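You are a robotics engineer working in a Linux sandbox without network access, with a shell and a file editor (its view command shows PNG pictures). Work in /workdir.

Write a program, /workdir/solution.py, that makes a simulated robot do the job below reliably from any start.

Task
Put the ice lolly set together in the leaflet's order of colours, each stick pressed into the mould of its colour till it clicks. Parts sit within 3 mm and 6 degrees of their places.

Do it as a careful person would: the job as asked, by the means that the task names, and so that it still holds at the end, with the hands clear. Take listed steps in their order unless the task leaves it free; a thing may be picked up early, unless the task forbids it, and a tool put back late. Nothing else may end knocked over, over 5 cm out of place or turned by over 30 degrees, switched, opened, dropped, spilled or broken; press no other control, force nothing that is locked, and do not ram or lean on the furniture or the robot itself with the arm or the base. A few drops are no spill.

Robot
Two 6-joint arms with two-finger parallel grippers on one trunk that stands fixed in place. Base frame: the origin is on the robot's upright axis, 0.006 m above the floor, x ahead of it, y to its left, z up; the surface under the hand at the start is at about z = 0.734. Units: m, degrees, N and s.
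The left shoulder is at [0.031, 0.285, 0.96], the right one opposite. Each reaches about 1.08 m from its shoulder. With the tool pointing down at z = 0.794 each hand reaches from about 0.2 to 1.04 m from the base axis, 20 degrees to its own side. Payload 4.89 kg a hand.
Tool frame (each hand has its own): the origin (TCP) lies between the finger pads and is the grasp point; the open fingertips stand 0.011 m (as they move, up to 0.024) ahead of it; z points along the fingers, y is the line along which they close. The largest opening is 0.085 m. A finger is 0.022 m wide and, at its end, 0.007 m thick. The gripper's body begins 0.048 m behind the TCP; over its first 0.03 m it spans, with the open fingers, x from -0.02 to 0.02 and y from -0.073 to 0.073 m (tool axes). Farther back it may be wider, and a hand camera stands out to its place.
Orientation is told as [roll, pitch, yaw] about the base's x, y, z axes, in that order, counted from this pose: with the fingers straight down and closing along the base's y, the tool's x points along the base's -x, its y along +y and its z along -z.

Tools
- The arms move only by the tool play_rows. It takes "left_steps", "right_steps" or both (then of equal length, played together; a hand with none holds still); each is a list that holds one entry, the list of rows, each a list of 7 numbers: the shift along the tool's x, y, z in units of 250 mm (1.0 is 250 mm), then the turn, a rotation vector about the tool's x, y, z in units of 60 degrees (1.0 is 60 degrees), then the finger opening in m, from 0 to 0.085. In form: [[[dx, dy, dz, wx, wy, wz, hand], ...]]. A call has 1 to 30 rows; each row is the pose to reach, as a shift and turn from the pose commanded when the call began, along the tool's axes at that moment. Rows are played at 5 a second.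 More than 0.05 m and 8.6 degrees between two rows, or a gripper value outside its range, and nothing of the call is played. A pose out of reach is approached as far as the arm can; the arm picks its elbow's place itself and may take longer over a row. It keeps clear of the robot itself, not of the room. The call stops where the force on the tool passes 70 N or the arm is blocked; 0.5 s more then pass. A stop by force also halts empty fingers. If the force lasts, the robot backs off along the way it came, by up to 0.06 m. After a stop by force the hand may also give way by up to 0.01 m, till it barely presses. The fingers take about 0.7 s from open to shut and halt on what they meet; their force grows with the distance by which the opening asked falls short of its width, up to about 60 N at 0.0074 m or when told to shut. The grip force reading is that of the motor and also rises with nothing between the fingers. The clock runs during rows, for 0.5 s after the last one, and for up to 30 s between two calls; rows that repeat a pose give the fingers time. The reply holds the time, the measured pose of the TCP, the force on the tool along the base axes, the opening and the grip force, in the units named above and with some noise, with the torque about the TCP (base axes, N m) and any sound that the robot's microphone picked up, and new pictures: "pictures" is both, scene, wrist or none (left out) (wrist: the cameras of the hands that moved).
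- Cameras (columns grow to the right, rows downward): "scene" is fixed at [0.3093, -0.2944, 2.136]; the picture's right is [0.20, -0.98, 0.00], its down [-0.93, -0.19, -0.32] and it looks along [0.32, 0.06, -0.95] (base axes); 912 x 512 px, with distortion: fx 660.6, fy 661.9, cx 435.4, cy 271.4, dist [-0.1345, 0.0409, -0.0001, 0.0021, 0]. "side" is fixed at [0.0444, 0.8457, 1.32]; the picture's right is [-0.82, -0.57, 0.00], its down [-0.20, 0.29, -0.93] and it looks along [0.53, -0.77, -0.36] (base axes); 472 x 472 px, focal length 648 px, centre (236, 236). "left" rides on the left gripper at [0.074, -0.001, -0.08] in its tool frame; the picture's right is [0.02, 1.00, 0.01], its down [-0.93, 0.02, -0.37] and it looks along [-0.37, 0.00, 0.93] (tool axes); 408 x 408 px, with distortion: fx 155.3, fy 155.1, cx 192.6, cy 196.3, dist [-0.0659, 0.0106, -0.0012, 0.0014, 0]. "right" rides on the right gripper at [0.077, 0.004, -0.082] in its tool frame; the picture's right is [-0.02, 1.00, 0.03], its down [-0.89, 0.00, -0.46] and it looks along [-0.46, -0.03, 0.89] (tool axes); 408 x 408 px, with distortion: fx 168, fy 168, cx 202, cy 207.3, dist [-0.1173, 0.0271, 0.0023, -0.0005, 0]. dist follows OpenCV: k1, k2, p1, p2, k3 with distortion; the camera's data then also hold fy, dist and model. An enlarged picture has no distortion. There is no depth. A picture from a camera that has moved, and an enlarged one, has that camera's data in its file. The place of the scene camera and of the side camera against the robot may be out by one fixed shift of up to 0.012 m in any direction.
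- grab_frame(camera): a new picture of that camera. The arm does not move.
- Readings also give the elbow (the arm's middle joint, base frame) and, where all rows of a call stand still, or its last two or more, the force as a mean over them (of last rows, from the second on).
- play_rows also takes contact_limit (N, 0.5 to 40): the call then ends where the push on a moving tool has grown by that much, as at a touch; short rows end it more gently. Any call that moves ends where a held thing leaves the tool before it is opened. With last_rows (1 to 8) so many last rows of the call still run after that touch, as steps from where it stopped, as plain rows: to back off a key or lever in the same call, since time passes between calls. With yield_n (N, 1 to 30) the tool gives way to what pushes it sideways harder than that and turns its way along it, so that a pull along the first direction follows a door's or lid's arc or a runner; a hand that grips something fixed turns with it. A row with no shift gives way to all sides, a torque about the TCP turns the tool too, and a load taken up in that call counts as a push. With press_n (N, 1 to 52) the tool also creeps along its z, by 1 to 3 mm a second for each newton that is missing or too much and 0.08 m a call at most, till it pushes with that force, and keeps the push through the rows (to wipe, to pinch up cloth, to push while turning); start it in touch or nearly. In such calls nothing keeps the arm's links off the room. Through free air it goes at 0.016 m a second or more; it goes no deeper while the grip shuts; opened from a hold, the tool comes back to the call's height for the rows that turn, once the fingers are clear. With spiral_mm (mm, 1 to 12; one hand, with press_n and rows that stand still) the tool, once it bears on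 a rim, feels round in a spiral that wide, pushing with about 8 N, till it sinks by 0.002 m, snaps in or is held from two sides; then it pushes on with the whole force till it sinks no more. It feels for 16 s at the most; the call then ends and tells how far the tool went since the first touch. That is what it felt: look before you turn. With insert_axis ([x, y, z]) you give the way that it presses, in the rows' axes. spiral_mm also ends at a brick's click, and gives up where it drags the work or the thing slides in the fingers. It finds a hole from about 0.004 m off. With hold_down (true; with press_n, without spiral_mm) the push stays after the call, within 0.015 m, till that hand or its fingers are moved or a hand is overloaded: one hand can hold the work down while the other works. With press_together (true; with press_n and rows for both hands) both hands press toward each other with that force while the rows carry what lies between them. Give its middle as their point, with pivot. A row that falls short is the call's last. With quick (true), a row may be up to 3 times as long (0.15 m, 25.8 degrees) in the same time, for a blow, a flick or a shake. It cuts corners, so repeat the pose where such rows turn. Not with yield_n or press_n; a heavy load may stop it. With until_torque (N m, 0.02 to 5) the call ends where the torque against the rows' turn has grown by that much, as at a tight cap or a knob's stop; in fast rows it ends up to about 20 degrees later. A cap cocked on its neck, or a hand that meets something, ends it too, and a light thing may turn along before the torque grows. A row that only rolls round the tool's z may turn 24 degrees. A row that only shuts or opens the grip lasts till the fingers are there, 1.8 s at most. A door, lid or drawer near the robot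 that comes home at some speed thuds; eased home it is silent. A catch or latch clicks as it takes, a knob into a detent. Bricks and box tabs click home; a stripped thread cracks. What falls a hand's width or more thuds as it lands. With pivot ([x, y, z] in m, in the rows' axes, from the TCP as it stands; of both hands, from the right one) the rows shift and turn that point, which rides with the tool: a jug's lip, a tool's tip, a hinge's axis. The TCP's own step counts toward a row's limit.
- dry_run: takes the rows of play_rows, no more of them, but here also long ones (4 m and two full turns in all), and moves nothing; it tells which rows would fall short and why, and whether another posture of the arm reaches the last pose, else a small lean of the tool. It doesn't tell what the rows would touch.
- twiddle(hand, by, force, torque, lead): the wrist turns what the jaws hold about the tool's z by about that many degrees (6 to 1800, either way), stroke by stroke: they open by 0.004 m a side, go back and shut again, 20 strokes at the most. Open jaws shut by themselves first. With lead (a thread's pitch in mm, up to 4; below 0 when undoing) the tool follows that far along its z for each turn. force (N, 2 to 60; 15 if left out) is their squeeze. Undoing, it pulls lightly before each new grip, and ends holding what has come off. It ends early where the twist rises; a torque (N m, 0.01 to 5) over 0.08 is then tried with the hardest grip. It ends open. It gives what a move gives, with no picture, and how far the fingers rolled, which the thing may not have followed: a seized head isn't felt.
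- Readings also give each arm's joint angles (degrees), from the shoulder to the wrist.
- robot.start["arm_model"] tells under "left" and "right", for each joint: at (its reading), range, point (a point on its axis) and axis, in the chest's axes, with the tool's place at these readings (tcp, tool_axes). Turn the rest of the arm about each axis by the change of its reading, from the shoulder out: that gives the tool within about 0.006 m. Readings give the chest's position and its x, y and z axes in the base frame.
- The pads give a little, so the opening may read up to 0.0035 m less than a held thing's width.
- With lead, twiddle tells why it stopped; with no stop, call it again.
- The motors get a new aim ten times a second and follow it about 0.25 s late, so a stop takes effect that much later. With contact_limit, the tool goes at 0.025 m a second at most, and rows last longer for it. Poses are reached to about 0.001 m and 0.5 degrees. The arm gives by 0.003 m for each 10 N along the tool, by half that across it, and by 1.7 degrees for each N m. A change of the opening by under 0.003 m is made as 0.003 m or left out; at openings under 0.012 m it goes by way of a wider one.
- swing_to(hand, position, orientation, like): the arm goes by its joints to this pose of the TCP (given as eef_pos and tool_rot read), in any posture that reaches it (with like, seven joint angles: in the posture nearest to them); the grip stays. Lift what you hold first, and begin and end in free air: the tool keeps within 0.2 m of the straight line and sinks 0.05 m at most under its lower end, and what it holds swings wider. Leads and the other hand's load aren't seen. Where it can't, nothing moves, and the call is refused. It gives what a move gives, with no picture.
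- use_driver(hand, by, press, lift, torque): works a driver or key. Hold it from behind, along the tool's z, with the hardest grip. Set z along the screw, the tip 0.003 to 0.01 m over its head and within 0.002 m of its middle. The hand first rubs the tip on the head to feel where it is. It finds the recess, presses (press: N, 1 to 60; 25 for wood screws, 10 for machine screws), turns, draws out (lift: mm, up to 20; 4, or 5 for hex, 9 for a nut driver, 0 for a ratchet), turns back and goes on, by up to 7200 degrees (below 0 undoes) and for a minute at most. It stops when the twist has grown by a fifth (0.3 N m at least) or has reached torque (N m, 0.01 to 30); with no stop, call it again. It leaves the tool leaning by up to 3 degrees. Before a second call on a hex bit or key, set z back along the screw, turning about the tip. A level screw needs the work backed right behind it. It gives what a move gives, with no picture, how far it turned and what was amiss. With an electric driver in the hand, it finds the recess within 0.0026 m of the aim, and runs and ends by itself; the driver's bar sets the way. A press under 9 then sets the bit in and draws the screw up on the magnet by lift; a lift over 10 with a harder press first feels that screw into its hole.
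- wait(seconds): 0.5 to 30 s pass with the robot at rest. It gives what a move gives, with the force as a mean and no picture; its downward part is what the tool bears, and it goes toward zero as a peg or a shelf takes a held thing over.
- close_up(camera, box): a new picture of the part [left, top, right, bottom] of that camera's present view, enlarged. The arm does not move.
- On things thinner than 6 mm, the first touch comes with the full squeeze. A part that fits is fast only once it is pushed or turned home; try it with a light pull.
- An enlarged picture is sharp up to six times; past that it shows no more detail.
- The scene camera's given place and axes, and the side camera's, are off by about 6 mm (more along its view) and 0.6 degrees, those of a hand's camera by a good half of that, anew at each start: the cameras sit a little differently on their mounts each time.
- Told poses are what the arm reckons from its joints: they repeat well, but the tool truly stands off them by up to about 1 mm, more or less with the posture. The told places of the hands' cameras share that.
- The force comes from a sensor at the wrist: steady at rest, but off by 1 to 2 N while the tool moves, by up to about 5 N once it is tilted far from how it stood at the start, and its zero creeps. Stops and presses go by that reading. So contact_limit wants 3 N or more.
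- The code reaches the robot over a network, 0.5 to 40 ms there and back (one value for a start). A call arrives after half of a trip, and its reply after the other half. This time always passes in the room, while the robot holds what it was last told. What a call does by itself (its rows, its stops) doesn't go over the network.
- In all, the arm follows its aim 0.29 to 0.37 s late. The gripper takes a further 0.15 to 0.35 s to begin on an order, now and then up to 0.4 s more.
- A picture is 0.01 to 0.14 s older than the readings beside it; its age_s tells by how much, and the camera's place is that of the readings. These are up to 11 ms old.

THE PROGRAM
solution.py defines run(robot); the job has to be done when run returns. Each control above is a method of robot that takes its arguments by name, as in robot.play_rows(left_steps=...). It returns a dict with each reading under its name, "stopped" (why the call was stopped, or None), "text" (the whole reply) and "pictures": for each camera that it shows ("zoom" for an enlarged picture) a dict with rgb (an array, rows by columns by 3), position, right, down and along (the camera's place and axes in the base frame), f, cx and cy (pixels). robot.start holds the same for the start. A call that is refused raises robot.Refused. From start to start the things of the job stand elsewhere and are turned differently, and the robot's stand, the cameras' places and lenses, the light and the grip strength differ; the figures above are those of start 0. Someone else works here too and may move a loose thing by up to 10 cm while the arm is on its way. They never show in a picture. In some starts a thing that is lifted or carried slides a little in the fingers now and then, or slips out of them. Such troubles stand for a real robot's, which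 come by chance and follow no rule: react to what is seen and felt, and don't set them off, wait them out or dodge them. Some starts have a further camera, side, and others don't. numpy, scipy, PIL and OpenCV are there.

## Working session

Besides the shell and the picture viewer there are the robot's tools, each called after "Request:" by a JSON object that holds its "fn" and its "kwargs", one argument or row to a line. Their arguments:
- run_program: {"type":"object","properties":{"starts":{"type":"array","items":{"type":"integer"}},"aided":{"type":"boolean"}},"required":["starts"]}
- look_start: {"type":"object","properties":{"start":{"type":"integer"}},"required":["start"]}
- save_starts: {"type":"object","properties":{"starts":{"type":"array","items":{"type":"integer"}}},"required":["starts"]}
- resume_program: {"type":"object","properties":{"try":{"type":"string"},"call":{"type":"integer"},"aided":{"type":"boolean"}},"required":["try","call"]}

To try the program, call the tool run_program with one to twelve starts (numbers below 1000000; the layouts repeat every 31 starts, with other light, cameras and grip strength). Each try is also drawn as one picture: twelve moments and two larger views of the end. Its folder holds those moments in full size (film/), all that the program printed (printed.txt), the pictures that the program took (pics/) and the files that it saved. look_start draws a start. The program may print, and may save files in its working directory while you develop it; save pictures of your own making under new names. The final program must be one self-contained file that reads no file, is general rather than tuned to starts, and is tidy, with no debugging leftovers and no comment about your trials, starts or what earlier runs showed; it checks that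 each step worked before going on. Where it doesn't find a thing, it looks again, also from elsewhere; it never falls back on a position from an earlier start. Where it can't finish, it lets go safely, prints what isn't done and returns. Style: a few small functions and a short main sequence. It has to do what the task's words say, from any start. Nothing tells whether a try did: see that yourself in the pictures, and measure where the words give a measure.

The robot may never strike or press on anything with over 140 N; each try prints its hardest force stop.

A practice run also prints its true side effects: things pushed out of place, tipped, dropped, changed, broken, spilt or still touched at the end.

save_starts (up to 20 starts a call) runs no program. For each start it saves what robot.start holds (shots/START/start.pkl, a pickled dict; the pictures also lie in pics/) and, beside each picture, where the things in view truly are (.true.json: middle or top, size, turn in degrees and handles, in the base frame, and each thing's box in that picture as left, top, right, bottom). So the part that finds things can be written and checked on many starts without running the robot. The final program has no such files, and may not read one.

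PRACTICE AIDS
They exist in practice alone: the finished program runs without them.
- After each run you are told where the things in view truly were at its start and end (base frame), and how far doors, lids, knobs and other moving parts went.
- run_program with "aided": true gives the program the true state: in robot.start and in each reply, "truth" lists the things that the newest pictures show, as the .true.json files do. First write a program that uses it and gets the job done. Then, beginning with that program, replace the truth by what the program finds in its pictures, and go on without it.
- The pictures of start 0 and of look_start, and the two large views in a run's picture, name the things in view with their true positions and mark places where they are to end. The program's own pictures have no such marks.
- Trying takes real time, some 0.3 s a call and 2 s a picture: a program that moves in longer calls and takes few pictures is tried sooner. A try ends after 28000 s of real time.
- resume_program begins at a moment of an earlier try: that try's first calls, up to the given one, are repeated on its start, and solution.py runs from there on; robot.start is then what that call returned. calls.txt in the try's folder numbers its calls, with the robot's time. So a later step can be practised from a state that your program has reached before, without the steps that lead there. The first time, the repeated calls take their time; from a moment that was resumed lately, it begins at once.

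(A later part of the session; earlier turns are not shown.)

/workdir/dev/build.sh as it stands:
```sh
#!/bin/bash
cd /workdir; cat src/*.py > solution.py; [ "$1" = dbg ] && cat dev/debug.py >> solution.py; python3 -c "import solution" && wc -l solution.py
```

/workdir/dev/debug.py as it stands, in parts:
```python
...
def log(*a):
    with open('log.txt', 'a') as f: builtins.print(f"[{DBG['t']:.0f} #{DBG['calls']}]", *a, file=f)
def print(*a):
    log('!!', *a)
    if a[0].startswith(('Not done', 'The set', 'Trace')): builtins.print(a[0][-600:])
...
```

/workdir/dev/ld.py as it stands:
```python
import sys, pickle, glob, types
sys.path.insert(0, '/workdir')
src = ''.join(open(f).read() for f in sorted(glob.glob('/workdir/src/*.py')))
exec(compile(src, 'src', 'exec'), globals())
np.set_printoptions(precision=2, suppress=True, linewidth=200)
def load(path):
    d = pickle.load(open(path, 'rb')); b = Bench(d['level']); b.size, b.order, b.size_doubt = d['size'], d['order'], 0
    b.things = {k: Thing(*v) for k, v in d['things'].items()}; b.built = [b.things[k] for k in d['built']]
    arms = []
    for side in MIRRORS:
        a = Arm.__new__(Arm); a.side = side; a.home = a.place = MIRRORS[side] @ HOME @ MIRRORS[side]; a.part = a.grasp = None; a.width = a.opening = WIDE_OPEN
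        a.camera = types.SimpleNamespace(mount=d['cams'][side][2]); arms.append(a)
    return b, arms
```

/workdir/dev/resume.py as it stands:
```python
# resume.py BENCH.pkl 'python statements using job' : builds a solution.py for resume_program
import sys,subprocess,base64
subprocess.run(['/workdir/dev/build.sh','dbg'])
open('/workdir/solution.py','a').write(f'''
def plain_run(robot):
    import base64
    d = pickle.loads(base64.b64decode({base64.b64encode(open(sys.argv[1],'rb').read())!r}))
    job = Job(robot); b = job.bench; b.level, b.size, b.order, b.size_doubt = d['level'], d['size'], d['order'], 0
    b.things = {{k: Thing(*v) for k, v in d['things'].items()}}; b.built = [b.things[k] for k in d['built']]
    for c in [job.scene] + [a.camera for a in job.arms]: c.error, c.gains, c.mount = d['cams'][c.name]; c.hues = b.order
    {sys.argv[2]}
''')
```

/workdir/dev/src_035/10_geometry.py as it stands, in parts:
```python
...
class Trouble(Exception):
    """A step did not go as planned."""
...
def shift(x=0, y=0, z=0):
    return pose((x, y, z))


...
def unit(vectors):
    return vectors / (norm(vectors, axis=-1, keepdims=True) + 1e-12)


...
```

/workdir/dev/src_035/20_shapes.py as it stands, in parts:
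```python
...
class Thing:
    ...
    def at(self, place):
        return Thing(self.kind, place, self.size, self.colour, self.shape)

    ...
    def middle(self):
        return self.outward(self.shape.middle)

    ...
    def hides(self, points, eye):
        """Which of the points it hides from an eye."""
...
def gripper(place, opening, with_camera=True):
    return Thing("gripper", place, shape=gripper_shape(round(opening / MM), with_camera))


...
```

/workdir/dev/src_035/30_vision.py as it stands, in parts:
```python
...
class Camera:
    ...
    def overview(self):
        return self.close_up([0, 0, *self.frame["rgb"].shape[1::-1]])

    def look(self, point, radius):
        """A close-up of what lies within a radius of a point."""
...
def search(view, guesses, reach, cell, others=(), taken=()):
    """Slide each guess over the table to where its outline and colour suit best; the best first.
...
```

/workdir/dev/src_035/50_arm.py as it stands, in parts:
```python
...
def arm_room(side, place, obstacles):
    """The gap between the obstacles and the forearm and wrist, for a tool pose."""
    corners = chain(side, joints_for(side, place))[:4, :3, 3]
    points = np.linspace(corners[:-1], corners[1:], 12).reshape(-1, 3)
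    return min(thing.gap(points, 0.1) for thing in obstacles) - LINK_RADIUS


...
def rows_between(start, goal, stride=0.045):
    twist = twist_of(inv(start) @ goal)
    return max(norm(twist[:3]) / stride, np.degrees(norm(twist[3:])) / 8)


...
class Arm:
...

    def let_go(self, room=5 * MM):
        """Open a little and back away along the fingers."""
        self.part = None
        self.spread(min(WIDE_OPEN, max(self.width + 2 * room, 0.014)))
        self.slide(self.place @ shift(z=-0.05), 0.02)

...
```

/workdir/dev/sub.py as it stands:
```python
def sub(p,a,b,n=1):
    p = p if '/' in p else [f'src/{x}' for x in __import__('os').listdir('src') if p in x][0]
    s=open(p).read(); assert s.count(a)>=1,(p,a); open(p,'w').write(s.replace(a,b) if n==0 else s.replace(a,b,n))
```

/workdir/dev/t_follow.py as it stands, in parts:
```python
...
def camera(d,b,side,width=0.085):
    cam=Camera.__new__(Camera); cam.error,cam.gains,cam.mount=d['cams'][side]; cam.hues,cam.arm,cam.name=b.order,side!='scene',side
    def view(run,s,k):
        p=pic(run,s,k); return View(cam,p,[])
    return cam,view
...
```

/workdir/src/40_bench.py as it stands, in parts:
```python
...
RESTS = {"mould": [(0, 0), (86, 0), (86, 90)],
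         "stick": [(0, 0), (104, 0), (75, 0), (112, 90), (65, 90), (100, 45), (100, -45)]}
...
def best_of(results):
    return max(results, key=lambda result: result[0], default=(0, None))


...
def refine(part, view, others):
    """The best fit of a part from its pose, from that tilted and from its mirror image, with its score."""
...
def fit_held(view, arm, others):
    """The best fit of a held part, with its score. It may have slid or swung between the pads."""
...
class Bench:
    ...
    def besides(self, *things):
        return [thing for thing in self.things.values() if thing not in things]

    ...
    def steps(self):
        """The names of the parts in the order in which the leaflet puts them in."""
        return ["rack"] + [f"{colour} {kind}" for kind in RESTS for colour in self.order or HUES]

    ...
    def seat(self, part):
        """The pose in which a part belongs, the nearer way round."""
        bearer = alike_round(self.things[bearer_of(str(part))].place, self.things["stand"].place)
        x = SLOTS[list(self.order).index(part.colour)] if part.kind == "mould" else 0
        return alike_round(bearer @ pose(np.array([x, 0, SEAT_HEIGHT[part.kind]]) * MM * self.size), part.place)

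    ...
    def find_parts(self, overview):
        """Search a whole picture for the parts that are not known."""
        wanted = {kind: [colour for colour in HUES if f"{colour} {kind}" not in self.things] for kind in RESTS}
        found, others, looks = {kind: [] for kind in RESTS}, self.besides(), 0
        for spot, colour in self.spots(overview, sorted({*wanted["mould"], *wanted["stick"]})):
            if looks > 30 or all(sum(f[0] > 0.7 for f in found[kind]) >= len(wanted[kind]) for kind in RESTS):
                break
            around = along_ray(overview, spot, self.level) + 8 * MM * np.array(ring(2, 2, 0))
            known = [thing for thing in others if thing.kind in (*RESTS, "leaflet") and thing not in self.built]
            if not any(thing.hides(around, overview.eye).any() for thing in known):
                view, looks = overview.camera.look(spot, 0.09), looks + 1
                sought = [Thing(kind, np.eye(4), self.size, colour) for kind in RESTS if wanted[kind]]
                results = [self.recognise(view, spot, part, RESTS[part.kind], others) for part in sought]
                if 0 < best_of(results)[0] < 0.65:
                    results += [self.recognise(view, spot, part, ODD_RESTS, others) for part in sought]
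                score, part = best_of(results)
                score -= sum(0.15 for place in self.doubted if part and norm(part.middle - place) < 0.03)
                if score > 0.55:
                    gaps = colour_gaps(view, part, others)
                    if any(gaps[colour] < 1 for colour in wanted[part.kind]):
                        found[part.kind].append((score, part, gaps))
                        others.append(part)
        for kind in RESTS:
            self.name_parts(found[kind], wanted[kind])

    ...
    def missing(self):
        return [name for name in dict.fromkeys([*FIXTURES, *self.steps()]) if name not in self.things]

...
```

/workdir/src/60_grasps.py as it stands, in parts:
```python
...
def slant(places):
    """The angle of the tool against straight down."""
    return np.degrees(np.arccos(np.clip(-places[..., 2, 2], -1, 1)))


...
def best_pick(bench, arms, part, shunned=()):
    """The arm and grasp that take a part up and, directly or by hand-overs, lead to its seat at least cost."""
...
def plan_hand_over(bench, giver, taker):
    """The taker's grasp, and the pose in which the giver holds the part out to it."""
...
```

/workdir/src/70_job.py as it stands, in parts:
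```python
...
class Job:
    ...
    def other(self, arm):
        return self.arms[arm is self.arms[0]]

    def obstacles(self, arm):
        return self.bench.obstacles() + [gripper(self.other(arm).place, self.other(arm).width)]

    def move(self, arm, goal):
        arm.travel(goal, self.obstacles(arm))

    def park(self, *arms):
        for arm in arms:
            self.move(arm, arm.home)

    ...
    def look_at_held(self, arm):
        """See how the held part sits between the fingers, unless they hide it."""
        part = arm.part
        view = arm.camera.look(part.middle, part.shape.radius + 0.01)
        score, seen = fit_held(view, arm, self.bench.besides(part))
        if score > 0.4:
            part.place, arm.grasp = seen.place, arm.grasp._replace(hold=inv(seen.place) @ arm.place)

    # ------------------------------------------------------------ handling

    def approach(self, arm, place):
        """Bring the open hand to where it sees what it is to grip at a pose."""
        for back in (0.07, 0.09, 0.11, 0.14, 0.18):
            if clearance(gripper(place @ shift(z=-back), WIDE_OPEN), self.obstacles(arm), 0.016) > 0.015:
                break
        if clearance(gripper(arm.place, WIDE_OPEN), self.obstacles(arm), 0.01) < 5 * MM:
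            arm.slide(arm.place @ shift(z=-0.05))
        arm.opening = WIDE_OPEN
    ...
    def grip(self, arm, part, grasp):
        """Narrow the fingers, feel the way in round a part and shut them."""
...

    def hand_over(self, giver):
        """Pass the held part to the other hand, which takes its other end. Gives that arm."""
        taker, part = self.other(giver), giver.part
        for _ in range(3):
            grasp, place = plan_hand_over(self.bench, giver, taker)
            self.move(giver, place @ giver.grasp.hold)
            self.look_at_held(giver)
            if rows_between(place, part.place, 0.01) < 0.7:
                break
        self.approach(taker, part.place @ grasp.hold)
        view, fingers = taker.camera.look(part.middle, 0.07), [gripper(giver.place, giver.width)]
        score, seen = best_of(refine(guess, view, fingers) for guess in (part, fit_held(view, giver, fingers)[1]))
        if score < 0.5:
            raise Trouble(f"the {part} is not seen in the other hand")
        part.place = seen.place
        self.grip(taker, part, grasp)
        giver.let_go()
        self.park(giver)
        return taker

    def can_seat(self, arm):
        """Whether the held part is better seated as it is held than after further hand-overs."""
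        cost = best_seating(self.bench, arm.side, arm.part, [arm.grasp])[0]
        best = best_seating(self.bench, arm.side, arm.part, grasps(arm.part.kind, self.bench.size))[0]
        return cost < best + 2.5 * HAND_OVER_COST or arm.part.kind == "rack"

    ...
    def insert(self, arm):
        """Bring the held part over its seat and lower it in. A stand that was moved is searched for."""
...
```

```bash
cd /workdir; grep -n -E "found|purple stick|slipped|surveyed" runs/041_start222/log.txt | cut -c1-200 | head -32; echo; dev/lg 041 235 205 245 170
```

```text
8:[45 #51] found [('purple mould', 0.83, 0.1), ('green mould', 0.84, 0.1), ('orange mould', 0.83, 0.3), ('blue mould', 0.82, 0.0), ('yellow mould', 0.84, 0.2), ('red mould', 0.77, 0.3)]
9:[45 #51] found [('blue stick', 0.87, 0.0), ('green stick', 0.87, 0.1), ('orange stick', 0.89, 0.2), ('purple stick', 0.8, 0.1), ('red stick', 0.88, 0.0), ('yellow stick', 0.91, 0.0)]
10:[45 #51] surveyed, missing [] level 0.7479 size 1.0490
66:[246 #136] !! Trouble: the green mould slipped out of the fingers.
68:[252 #148] follow scene purple stick False 0.24 moved [0. 0. 0.] err [-20.4   8.    7.4] tilt 112/69 d31
69:[252 #155] found [('green mould', 0.84, 0.1)]
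70:[252 #155] surveyed, missing ['purple stick'] level 0.7479 size 1.0490
110:[455 #254] !! Trouble: the purple stick is not to be seen.
112:[499 #285] found [('purple stick', 0.59, 0.1)]
113:[499 #285] surveyed, missing [] level 0.7479 size 1.0490
114:[523 #288] follow left purple stick False 0.52 moved [0. 0. 0.] err [ 86.8 342.8   6.5] tilt 61/107 d50
115:[523 #288] plan purple stick left top w12 skew 36 lean 60 cost 7.5 slant 29 room [2.3 6. ] 4.7s
116:[536 #290] follow left purple stick False 0.34 moved [0. 0. 0.] err [ 86.8 342.8   6.5] tilt 61/107 d51
117:[536 #290] !! Trouble: the purple stick is not where it was.
119:[617 #336] !! Trouble: the purple stick is not to be seen.
121:[680 #383] !! Trouble: the purple stick is not to be seen.
123:[738 #424] !! Trouble: the purple stick is not to be seen.
125:[812 #467] !! Trouble: the purple stick is not to be seen.
127:[818 #481] surveyed, missing ['purple stick'] level 0.7479 size 1.0490
210:[1168 #649] found [('purple stick', 0.83, 0.1)]
211:[1168 #649] surveyed, missing [] level 0.7479 size 1.0490
212:[1168 #649] plan purple stick right low w4 skew -24 lean 90 cost 6.0 slant 32 room [0. 6.] 0.1s
213:[1187 #651] follow right purple stick True 0.88 moved [ 1.2 -0.4 -1.8] err [-0.8  0.9  0.6] tilt 69/69 d79
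214:[1187 #651] plan purple stick right low w4 skew -24 lean 80 cost 6.5 slant 26 room [0.4 6. ] 0.1s
237:[1252 #687] end purple stick True 0.85 [ 0.5 -0.4  0.6] gap 0.11 min 0.11

[355 #206] plan blue stick left low w9 skew 0 lean 120 cost 0.0 slant 16 room [0. 6.] 0.1s
[358 #208] follow left blue stick True 0.86 moved [2. 0.9 -2.2] err [0.4 0.6 0.3] tilt 104/104 d52
[358 #208] plan blue stick left low w9 skew 0 lean 120 cost 0.0 slant 16 room [0. 6.] 0.1s
[365 #212] gripped 9.2/9.3
[368 #213] hand over top w11 skew 0 lean 0 cost 0.0 slants 60 60 2.8s
[375 #215] held 0.46 slid [0. 0. -0. 0. 0. -0.] err [6.5 9.9 11.8] tilt 60/83 d53
[382 #218] taker sees 0.83 [2.7 -0.2 -6.9 -0.6 -23.9 0.2] err [-0.9 0.8 -1.1] tilt 84/83 d54
[385 #219] . right {} [722.3 46.4 863. ] F [-0.1 0.5 0.4] g 0.0228 r4 arm was blocked (forear 
[386 #220] . right {} [724.6 49.9 865.7] F [-0.9 0.2 0.4] g 0.0228 r2 arm was blocked; the co 
[386 #220] !! Trouble: the right arm stopped short: r2 arm was blocked;
[398 #224] . left {cl 4} [549.6 349.8 811.2] F [-0.4 0.1 0.5] g 0.0092 r6 force on the tool chang 
[398 #224] feel True [-295.7 82.1 -100.6]
[400 #226] set down
[403 #230] stand True 0.71 moved [0.2 -0.5 -0.4] d55
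[403 #237] no handle scene 0.62 0.37 err [55.9 -41.9 0.8] tilt 1/0
[403 #237] no handle scene 0.62 0.37 err [55.9 -41.9 0.8] tilt 1/0
[403 #238] found [('blue stick', 0.84, 0.1)]
[403 #238] surveyed, missing [] level 0.7350 size 0.9276
[417 #240] follow left blue stick True 0.86 moved [-0.1 1.9 -2.4] err [-1.3 -0. 1. ] tilt 104/104 d56
[417 #240] plan blue stick left low w9 skew 0 lean 100 cost 0.0 slant 4 room [0. 6.] 0.2s
[419 #242] follow left blue stick True 0.81 moved [0.1 0.1 -0.6] err [-1.1 0.1 0.4] tilt 104/104 d57
[419 #242] plan blue stick left low w9 skew 0 lean 100 cost 0.0 slant 4 room [0. 6.] 0.1s
```

```bash
cd /workdir && python3 dev/resume.py $(ls runs/041_start235/bench*.pkl | sed -n 2p) 'a = job.arms[1]; log(robot.start["stopped"], robot.start["right_joint angles"], joints_for("right", a.place), strain("right", a.place), {str(t): round(1000 * float(arm_room("right", a.place, [t]))) for t in b.obstacles()}, 1000 * chain("right", joints_for("right", a.place))[:, :3, 3])'; dev/sh 041 222 3 0.6 31 50 79
```

```text
1924 solution.py
```

Request:
{"fn": "resume_program", "kwargs": {
  "try": "041_start235",
  "call": 219
}}

```text
start 235: the program ran to its end; ended at 385 s after 3 calls; force stops 0; side effects: lolly blue stick is still touched; picture: runs/042_start235/film.png
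truly, at the start (base frame, m): lolly stand middle [0.702, 0.098, 0.776], turned -36.0 degrees; lolly rack middle [0.813, 0.487, 0.757], turned 1.0 degrees; lolly mould middle [0.911, 0.249, 0.774], turned 175.0 degrees; lolly mould middle [0.908, 0.075, 0.774], turned -25.0 degrees; lolly mould middle [0.748, 0.411, 0.779], turned 89.0 degrees; lolly mould middle [0.822, 0.409, 0.779], turned 87.0 degrees; lolly mould middle [1.002, 0.383, 0.774], turned 146.0 degrees; lolly mould middle [0.67, 0.372, 0.774], turned 20.0 degrees; lolly stick middle [0.736, -0.052, 0.749], turned -14.0 degrees; lolly stick middle [0.644, -0.08, 0.749], turned 106.0 degrees; lolly stick middle [0.937, -0.025, 0.749], turned -50.0 degrees; lolly stick middle [0.839, -0.178, 0.783], turned -92.0 degrees; lolly stick middle [0.836, -0.11, 0.783], turned 93.0 degrees; lolly stick middle [0.843, -0.254, 0.749], turned -168.0 degrees; mould board middle [0.817, 0.414, 0.756], turned -91.0 degrees; yellow t-shirt middle [0.81, -0.385, 0.768], its own corners (two of the hem, then the upper outer ends) [[0.729, -0.396, 0.736], [0.802, -0.376, 0.736], [0.86, -0.482, 0.736], [0.751, -0.317, 0.736]], the middle of its top edge [0.902, -0.405, 0.737], 20% lying open
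truly, at the end (base frame, m): lolly stand middle [0.702, 0.098, 0.776], turned -36.0 degrees; lolly rack middle [0.702, 0.098, 0.806], turned 144.0 degrees; lolly mould middle [0.631, 0.15, 0.791], turned 144.0 degrees; lolly mould middle [0.659, 0.129, 0.791], turned -36.0 degrees; lolly mould middle [0.687, 0.109, 0.791], turned 144.0 degrees; lolly mould middle [0.716, 0.088, 0.791], turned 143.0 degrees; lolly mould middle [0.745, 0.067, 0.791], turned 144.0 degrees; lolly mould middle [0.773, 0.046, 0.791], turned -36.0 degrees; lolly stick middle [0.631, 0.151, 0.824], turned 144.0 degrees; lolly stick middle [0.659, 0.129, 0.824], turned -36.0 degrees; lolly stick middle [0.78, 0.145, 0.845], turned 58.0 degrees; lolly stick middle [0.839, -0.178, 0.783], turned -92.0 degrees; lolly stick middle [0.836, -0.11, 0.783], turned 93.0 degrees; lolly stick middle [0.843, -0.254, 0.749], turned -168.0 degrees; mould board middle [0.817, 0.414, 0.756], turned -91.0 degrees; stick board middle [0.833, -0.144, 0.756], turned -87.0 degrees
```

```bash
cd /workdir && cat runs/042_start235/log.txt
```

```text
[0 #3] stopped in row 4 (right hand): the arm was blocked (forearm on something outside); the commanded pose is now the measured one [13.0, 63.5, 0.0, 88.9, 229.8, 44.8, -98.9] [ 13.   63.5  88.9 229.9  44.9 -98.8] 0.21750101023689006 {'rack': 50, 'mould board': 50, 'leaflet': 50, 'stand': 50, 'stick board': 50, 'blue mould': 50, 'purple mould': 50, 'orange mould': 50, 'red mould': 50, 'green mould': 50, 'yellow mould': 50, 'green stick': 50, 'orange stick': 50, 'purple stick': 50, 'yellow stick': 50, 'red stick': 50, 'blue stick': 50, 'table': 17} [[ 430.5 -334.4 1149.7]
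 [ 607.4 -293.5  802.3]
 [ 577.2 -163.   802.3]
 [ 598.4 -158.1  899.9]
 [ 722.2   46.5  862.9]]
[0 #3] cpu 0.66668458
```

View /workdir/v/a.jpg

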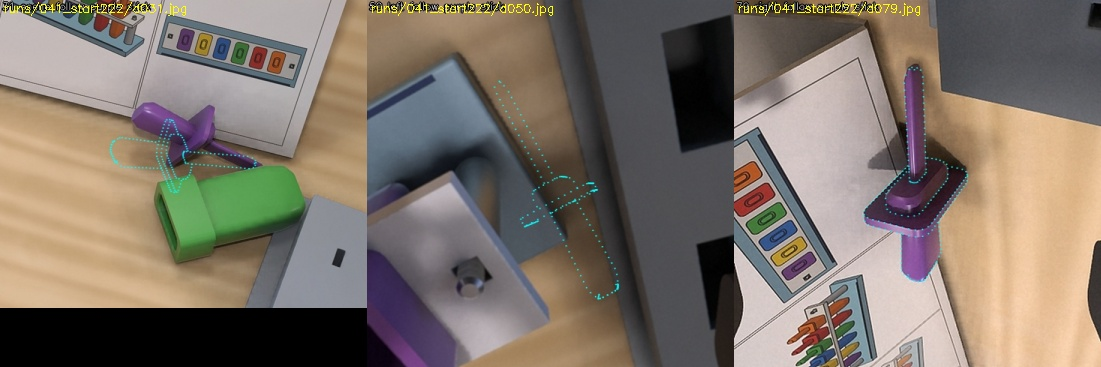

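```bash
cd /workdir && ls runs/042_start235/film runs/042_start235/pics; python3 - <<'E'
import cv2,glob
f=sorted(glob.glob('runs/042_start235/pics/*scene.png'))[-1]
i=cv2.imread(f); cv2.imwrite('v/a.jpg',cv2.resize(i[60:460,200:800],None,fx=1.7,fy=1.7))
E
```

```text
runs/042_start235/film:
00_0s.png
01_30s.png
02_49s.png
03_77s.png
04_95s.png
05_124s.png
06_151s.png
07_193s.png
08_230s.png
09_286s.png
10_340s.png
11_385s.png

runs/042_start235/pics:
258_left.json
258_left.png
259_right.json
259_right.png
260_scene.json
260_scene.png
```

View /workdir/v/a.jpg

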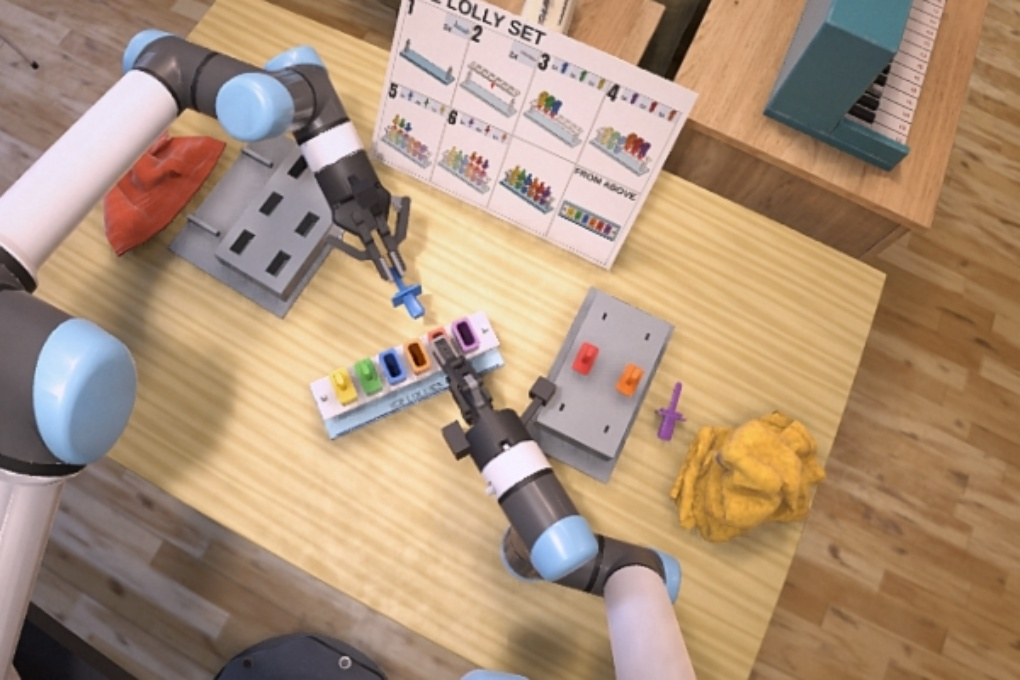

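```bash
cd /workdir && python3 - <<'E'
import re,glob,numpy as np
R=[]
for f in glob.glob('runs/0[34]*_start*/log.txt'):
    for l in open(f):
        if 'taker sees' in l:
            v=np.array(re.search(r'\] +taker sees \S+ \[(.*?)\]',l).group(1).split(),float)
            R.append(max(np.linalg.norm(v[:3])/10,np.linalg.norm(v[3:])/8))
R=np.sort(R); print(len(R),np.percentile(R,[50,90,97]).round(2),R[-16:].round(1))
E
cat dev/t_plan.py | head -30
python3 - <<'E'
import sys; sys.path.insert(0,'dev')
from sub import sub
s=open('src/70_job.py').read()
a=s.index('    def hand_over(self, giver):'); b=s.index('    def can_seat(self, arm):')
s=s[:a]+'''    def hand_over(self, giver):
        """Pass the held part to the other hand, planning anew if it has shifted. Gives the other arm."""
        taker, part = self.other(giver), giver.part
        for _ in range(5):
            self.park(taker)
            grasp, place = plan_hand_over(self.bench, giver, taker)
            self.move(giver, place @ giver.grasp.hold)
            self.look_at_held(giver)
            if rows_between(place, part.place, 0.01) < 0.7:
                self.approach(taker, part.place @ grasp.hold)
                self.look_across(taker, giver)
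                if rows_between(place, part.place, 0.01) < 1:
                    self.grip(taker, part, grasp)
                    giver.let_go()
                    self.park(giver)
                    return taker
        raise Trouble(f"the {part} keeps shifting in the fingers")

'''+s[b:]
open('src/70_job.py','w').write(s)
sub('70_','''        if score > 0.4:
            part.place, arm.grasp = seen.place, arm.grasp._replace(hold=inv(seen.place) @ arm.place)
''','''        if score > 0.4:
            arm.holds_at(seen.place)

    def look_across(self, arm, holder):
        """See with one hand's camera how the other hand holds its part."""
        part = holder.part
        view, fingers = arm.camera.look(part.middle, 0.07), [gripper(holder.place, holder.width)]
        score, seen = best_of(refine(guess, view, fingers) for guess in (part, fit_held(view, holder, fingers)[1]))
        if score < 0.5:
            raise Trouble(f"the {part} is not seen in the other hand")
        holder.holds_at(seen.place)
''')
sub('50_','''    def let_go(self''','''    def holds_at(self, place):
        """Take note of the pose in which the held part is seen."""
        self.part.place, self.grasp = place, self.grasp._replace(hold=inv(place) @ self.place)

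    def let_go(self''')
sub('50_','''    points = np.linspace(corners[:-1], corners[1:], 12).reshape(-1, 3)
''','''    housing = corners[2] + 0.02 * unit(corners[2] - corners[3])
    points = np.vstack([*np.linspace(corners[:-1], corners[1:], 12), housing])
''')
sub('40_','''            known = [thing for thing in others if thing.kind in (*RESTS, "leaflet") and thing not in self.built]
            if not any(thing.hides(around, overview.eye).any() for thing in known):
''','''            known = [thing for thing in others if thing.kind in RESTS and thing not in self.built]
            if not any(thing.hides(around, overview.eye).any() for thing in [drawings, *known]):
''')
sub('40_','''self.besides(), 0
        for spot, colour''','''self.besides(), 0
        drawings = self.things["leaflet"].at(self.things["leaflet"].place @ shift(y=0.035))
        for spot, colour''')
E
cat > /tmp/t.py <<'E'
import sys; sys.path.insert(0,'/workdir/dev')
from ld import *
seen=set(); n=0
for d in sorted(glob.glob('runs/0[34][014]_start*'))[::-1]:
    fs=sorted(glob.glob(d+'/bench*'))
    if not fs: continue
    b,arms=load(fs[0])
    if b.built or b.missing(): continue
    for name in b.steps():
        p=b.things[name]
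        if p.middle[0]>.97:
            c,ch=best_pick(b,arms,p); n+=1
            if not ch: print(d,name,p.middle,'NONE')
            else:
                r=arm_room(ch[0].side,p.place@ch[1].hold,b.obstacles(p))
                if r<.02: print(d,name,p.middle,'room %.0f slant %.0f cost %.1f'%(r*1000,slant(p.place@ch[1].hold),c))
        p.place=b.seat(p); b.built.append(p)
print(n)
E
OMP_NUM_THREADS=1 python3 /tmp/t.py
```

```text
307 [0.16 0.42 0.64] [0.5 0.5 0.5 0.5 0.6 0.6 0.7 0.7 0.9 1.  1.1 1.1 1.2 1.5 2.3 3. ]
# dry planning of a whole job on recorded benches
import sys,time; sys.path.insert(0,'/workdir/dev')
from ld import *
def dry(path):
    b,arms=load(path); out=[]; t0=time.time()
    for n in ['rack']+[f'{c} {k}' for k in RESTS for c in b.order]:
        p=b.things.get(n)
        if not p or (p.kind=='stick' and p.colour+' mould' not in b.things): out.append('MISSING'); continue
        try:
            for a in arms: a.place=a.home; a.part=None
            a,g=plan_pick(b,arms,p,[]); a.place=p.place@g.hold; a.part,a.grasp,a.width=p,g,g.width
            s=a.side[0]+('' if not g.skew else f'[sk{g.skew}]')+('' if g.cost<1.6 else f'[c{g.cost:.1f}]'); fr=finger_room(a.place,g.width,b.obstacles())[0]
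            if fr>2.4: s+=f'[room{fr:.1f}]'
            ar=arm_room(a.side,a.place,b.obstacles())
            if ar<.04: s+=f'[ARM{ar*1000:.0f}]'
            aside=plan_lift(b,a)
            if aside.any(): s+=f'[aside{norm(aside)*1000:.0f}]'
            a.place=pose(aside+(0,0,.07))@a.place
            for _ in range(4):
                p.place=a.place@inv(a.grasp.hold)
                c=best_seating(b,a.side,p,[a.grasp])[0]
                if p.kind=='rack' or c<best_seating(b,a.side,p,grasps(p.kind,b.size))[0]+2.5*HAND_OVER_COST: break
                t=arms[a is arms[0]]; g,pl=plan_hand_over(b,a,t); q=pl@a.grasp.hold
                s+=f'>({q[0,3]*100:.0f},{q[1,3]*100:.0f},{(q[2,3]-b.level)*100:.0f};{slant(q):.0f},{slant(pl@g.hold):.0f})'
                ar=min(arm_room(a.side,q,b.obstacles()),arm_room(t.side,pl@g.hold,b.obstacles()))
                if ar<.04: s+=f'[MARM{ar*1000:.0f}]'
                a.part=None; a.place=a.home; a=t; a.part,a.grasp,a.width,a.place=p,g,g.width,pl@g.hold
            out.append(s+f'{c:.0f}')
        except Trouble as e: out.append('!!'+str(e))
        p.place=b.seat(p); b.built.append(p)
runs/034_start109 purple stick [ 0.97 -0.15  0.75] room 16 slant 34 cost 5.9
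64
```

```bash
cd /workdir && tail -8 dev/t_plan.py; cat > /tmp/t2.py <<'E'
import sys; sys.path.insert(0,'/workdir/dev')
s=open('/workdir/dev/t_plan.py').read().split("if __name__")[0]
exec(s)
from multiprocessing import Pool
if __name__=='__main__':
    fs=[sorted(glob.glob(d+'/bench*'))[0] for d in sorted(glob.glob('/workdir/runs/04[01]_start*'))]
    with Pool(2) as p: R=p.map(dry,fs)
    print(len(R))
    for r in R:
        if '!!' in str(r) or 'MISSING' in str(r): print(r)
E
OMP_NUM_THREADS=1 timeout 560 python3 /tmp/t2.py
```

```text
                if ar<.04: s+=f'[MARM{ar*1000:.0f}]'
                a.part=None; a.place=a.home; a=t; a.part,a.grasp,a.width,a.place=p,g,g.width,pl@g.hold
            out.append(s+f'{c:.0f}')
        except Trouble as e: out.append('!!'+str(e))
        p.place=b.seat(p); b.built.append(p)
    print(path.split('/')[1],*out,'%.0fs'%(time.time()-t0),flush=True)
if __name__=='__main__':
    for d in sys.argv[1:]: dry(sorted(glob.glob(d+'/bench*'))[0])
workdir l1 l1 r1 l0 l0 l1 l0 r>(80,0,12;50,50)0 r>(80,0,12;50,50)0 r>(80,0,12;60,33)0 r[sk12][c4.4][ARM16]>(80,0,12;50,40)0 r0 r0 10s
workdir l0 r0 l0 l>(84,6,16;40,50)0 l1 l0 l0 r>(80,0,14;50,59)1 r0 r>(80,-0,14;40,70)0 r>(80,0,14;50,71)0 r>(80,0,14;40,60)0 r0 13s
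workdir l1 l1 l0 l0 l2 l3 l0 r0 r0 r>(88,-6,12;50,50)0 r>(88,-6,12;50,50)0 r0 r>(88,-6,12;60,49)[MARM23]0 7s
workdir l0 l0 r0 l0 l0 l0 l0 r>(88,0,12;50,52)0 r0 r>(88,0,12;60,53)[MARM24]0 r[sk24][c7.9]>(88,-0,12;50,48)[MARM29]0 r>(88,0,12;60,52)[MARM39]0 r0 18s
workdir l1 r0 l[sk12][c4.2][ARM37]>(82,-12,12;60,60)0 l>(82,-12,12;50,42)0 l0 l0 l2 l>(82,-12,12;40,40)1 r>(82,-12,12;40,60)1 r>(82,-12,12;50,50)0 r>(82,-12,12;50,60)0 r0 r0 8s
workdir l0 l0 l0 l0 l0 l>(88,6,12;50,62)[MARM26]0 r0 r0 l[aside20]>(88,6,12;50,50)2 r>(88,6,12;50,57)0 r0 r0 r[sk24][c5.9]>(88,6,12;50,49)0 13s
workdir l0 l0 l0 l>(88,6,12;50,40)0 l0 l0 l0 r>(88,6,12;50,52)0 r0 r>(88,6,12;50,42)0 r0 l[aside10]>(88,6,12;50,42)[MARM39]0 r>(88,6,12;50,50)0 6s
workdir l1 l0 l0 l0 l0 l0 l0 r>(90,6,12;50,52)0 r[aside10]>(90,6,12;50,50)0 r>(90,0,12;50,52)2 r0 r0 r[sk-24][c7.9]>(66,-12,12;60,68)0 21s
workdir l1 r0 l0 l0 l1 l1 l0 r>(90,0,12;50,52)0 r0 r[ARM24]>(90,-0,12;40,42)0 r0 r0 r>(90,0,12;60,58)[MARM26]1 12s
workdir l1 l1 l3 l0 l0 l0 l0 l>(88,6,12;50,61)0 r0 r>(88,6,12;40,52)0 r>(88,6,12;40,65)0 r>(88,6,12;50,52)0 r0 13s
workdir l[aside10]0 l0 l0 l0 r>(92,-6,12;50,50)>(66,0,12;60,62)0 r2 l0 r[sk-24][c5.6]>(90,6,12;50,56)0 r>(90,6,12;50,52)0 r[c2.5]>(90,6,12;50,48)0 r>(90,6,12;50,66)0 r0 r0 28s
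workdir l0 l>(80,12,14;40,50)0 l0 l0 l0 l>(80,12,14;50,49)[MARM32]>(80,12,14;50,52)0 l2 r>(80,12,14;50,65)0 r>(80,12,14;50,65)0 r0 r>(80,12,14;60,66)0 r0 r0 22s
workdir l[aside10]0 l0 l0 l0 r>(92,-6,12;50,50)>(66,-0,12;60,62)0 r2 l0 r[sk-24][c5.6]>(90,6,12;50,56)0 r>(90,6,12;50,52)0 r[c2.5]>(90,6,12;50,48)0 r>(90,6,12;50,66)0 r0 r0 30s
workdir l0 l1 l0 l0 l1 r0 l0 r>(88,-6,12;60,60)0 r0 r>(88,-6,12;40,50)0 r0 r0 r>(88,-6,12;40,40)1 8s
workdir l0 l0 l1 l0 l>(90,-0,12;40,56)0 l0 l1 l>(88,6,12;40,40)0 r>(88,6,12;50,50)0 r>(88,6,12;50,50)0 r>(88,6,12;60,67)1 r0 r0 18s
workdir l0 l0 l1 l0 l0 l0 l1 r>(86,6,12;50,66)[MARM39]0 r>(86,6,12;50,52)0 r[sk-12][c4.2]>(86,6,12;50,66)[MARM39]0 l>(86,6,12;40,50)0 r0 r0 6s
workdir l0 l3 l0 l0 r1 l0 l0 r>(80,-18,12;50,50)0 r0 r>(80,-18,12;50,40)0 r0 r>(80,-18,12;60,44)0 r>(80,-18,12;60,44)0 21s
workdir l0 r1 l0 l>(82,-6,12;40,50)0 l1 l0 l0 r>(82,-6,12;50,52)0 r0 r>(82,-6,12;50,50)0 r0 r>(82,-6,12;60,52)[MARM27]0 r[sk-12][c6.7]>(82,-6,12;50,42)0 20s
workdir l1 l0 l0 l0 l>(84,-12,14;40,50)0 l>(84,-12,14;50,47)>(84,-12,14;50,50)0 l0 r>(80,18,14;50,42)0 r[c1.9]>(80,18,14;40,52)>(80,18,14;80,61)[MARM18]3 r>(80,18,14;50,50)[MARM35]0 r>(80,18,14;50,51)[MARM35]0 r0 r0 26s
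workdir l1 l0 l0 l>(90,-12,12;50,48)0 l0 l0 l0 r>(90,6,12;50,42)0 r>(90,6,12;50,52)2 r>(86,0,12;50,50)0 r>(86,0,12;40,40)0 r0 r0 10s
workdir l1 l3 l0 l0 l>(84,6,12;60,43)[MARM19]>(66,-18,12;60,66)0 l0 l0 r>(84,6,12;50,66)0 r0 r>(84,6,12;50,66)0 r0 r>(84,6,12;40,61)0 r[ARM14]>(84,6,12;30,51)1 40s
workdir l0 l0 l0 r>(88,12,12;40,47)0 l0 l0 l0 r>(88,12,12;50,60)2 r1 r>(88,6,12;50,53)0 r>(88,6,12;50,57)[MARM36]0 r>(88,6,12;50,44)0 r0 19s
workdir l0 l0 r1 l0 l0 l0 l>(84,-18,12;50,50)>(66,-18,12;70,61)1 r>(80,-18,12;50,52)0 r>(80,-18,12;60,58)[MARM38]0 r>(80,-18,12;40,40)0 r>(80,-18,12;50,52)0 r0 r0 33s
workdir l1 l0 l1 l0 l0 l1 l0 r>(80,18,12;50,57)0 r>(80,18,12;50,57)0 l>(80,18,12;50,60)1 r0 r0 r>(80,18,12;50,50)0 20s
24
```

```bash
cd /workdir && dev/build.sh && awk 'length>120 {print FNR": "length}' solution.py; grep -n -i -E "truth|debug|open\(|pickle|imwrite|log\(" solution.py; cp -r src dev/src_043; cp solution.py dev/solution_043.py
```

```text
1851 solution.py
```

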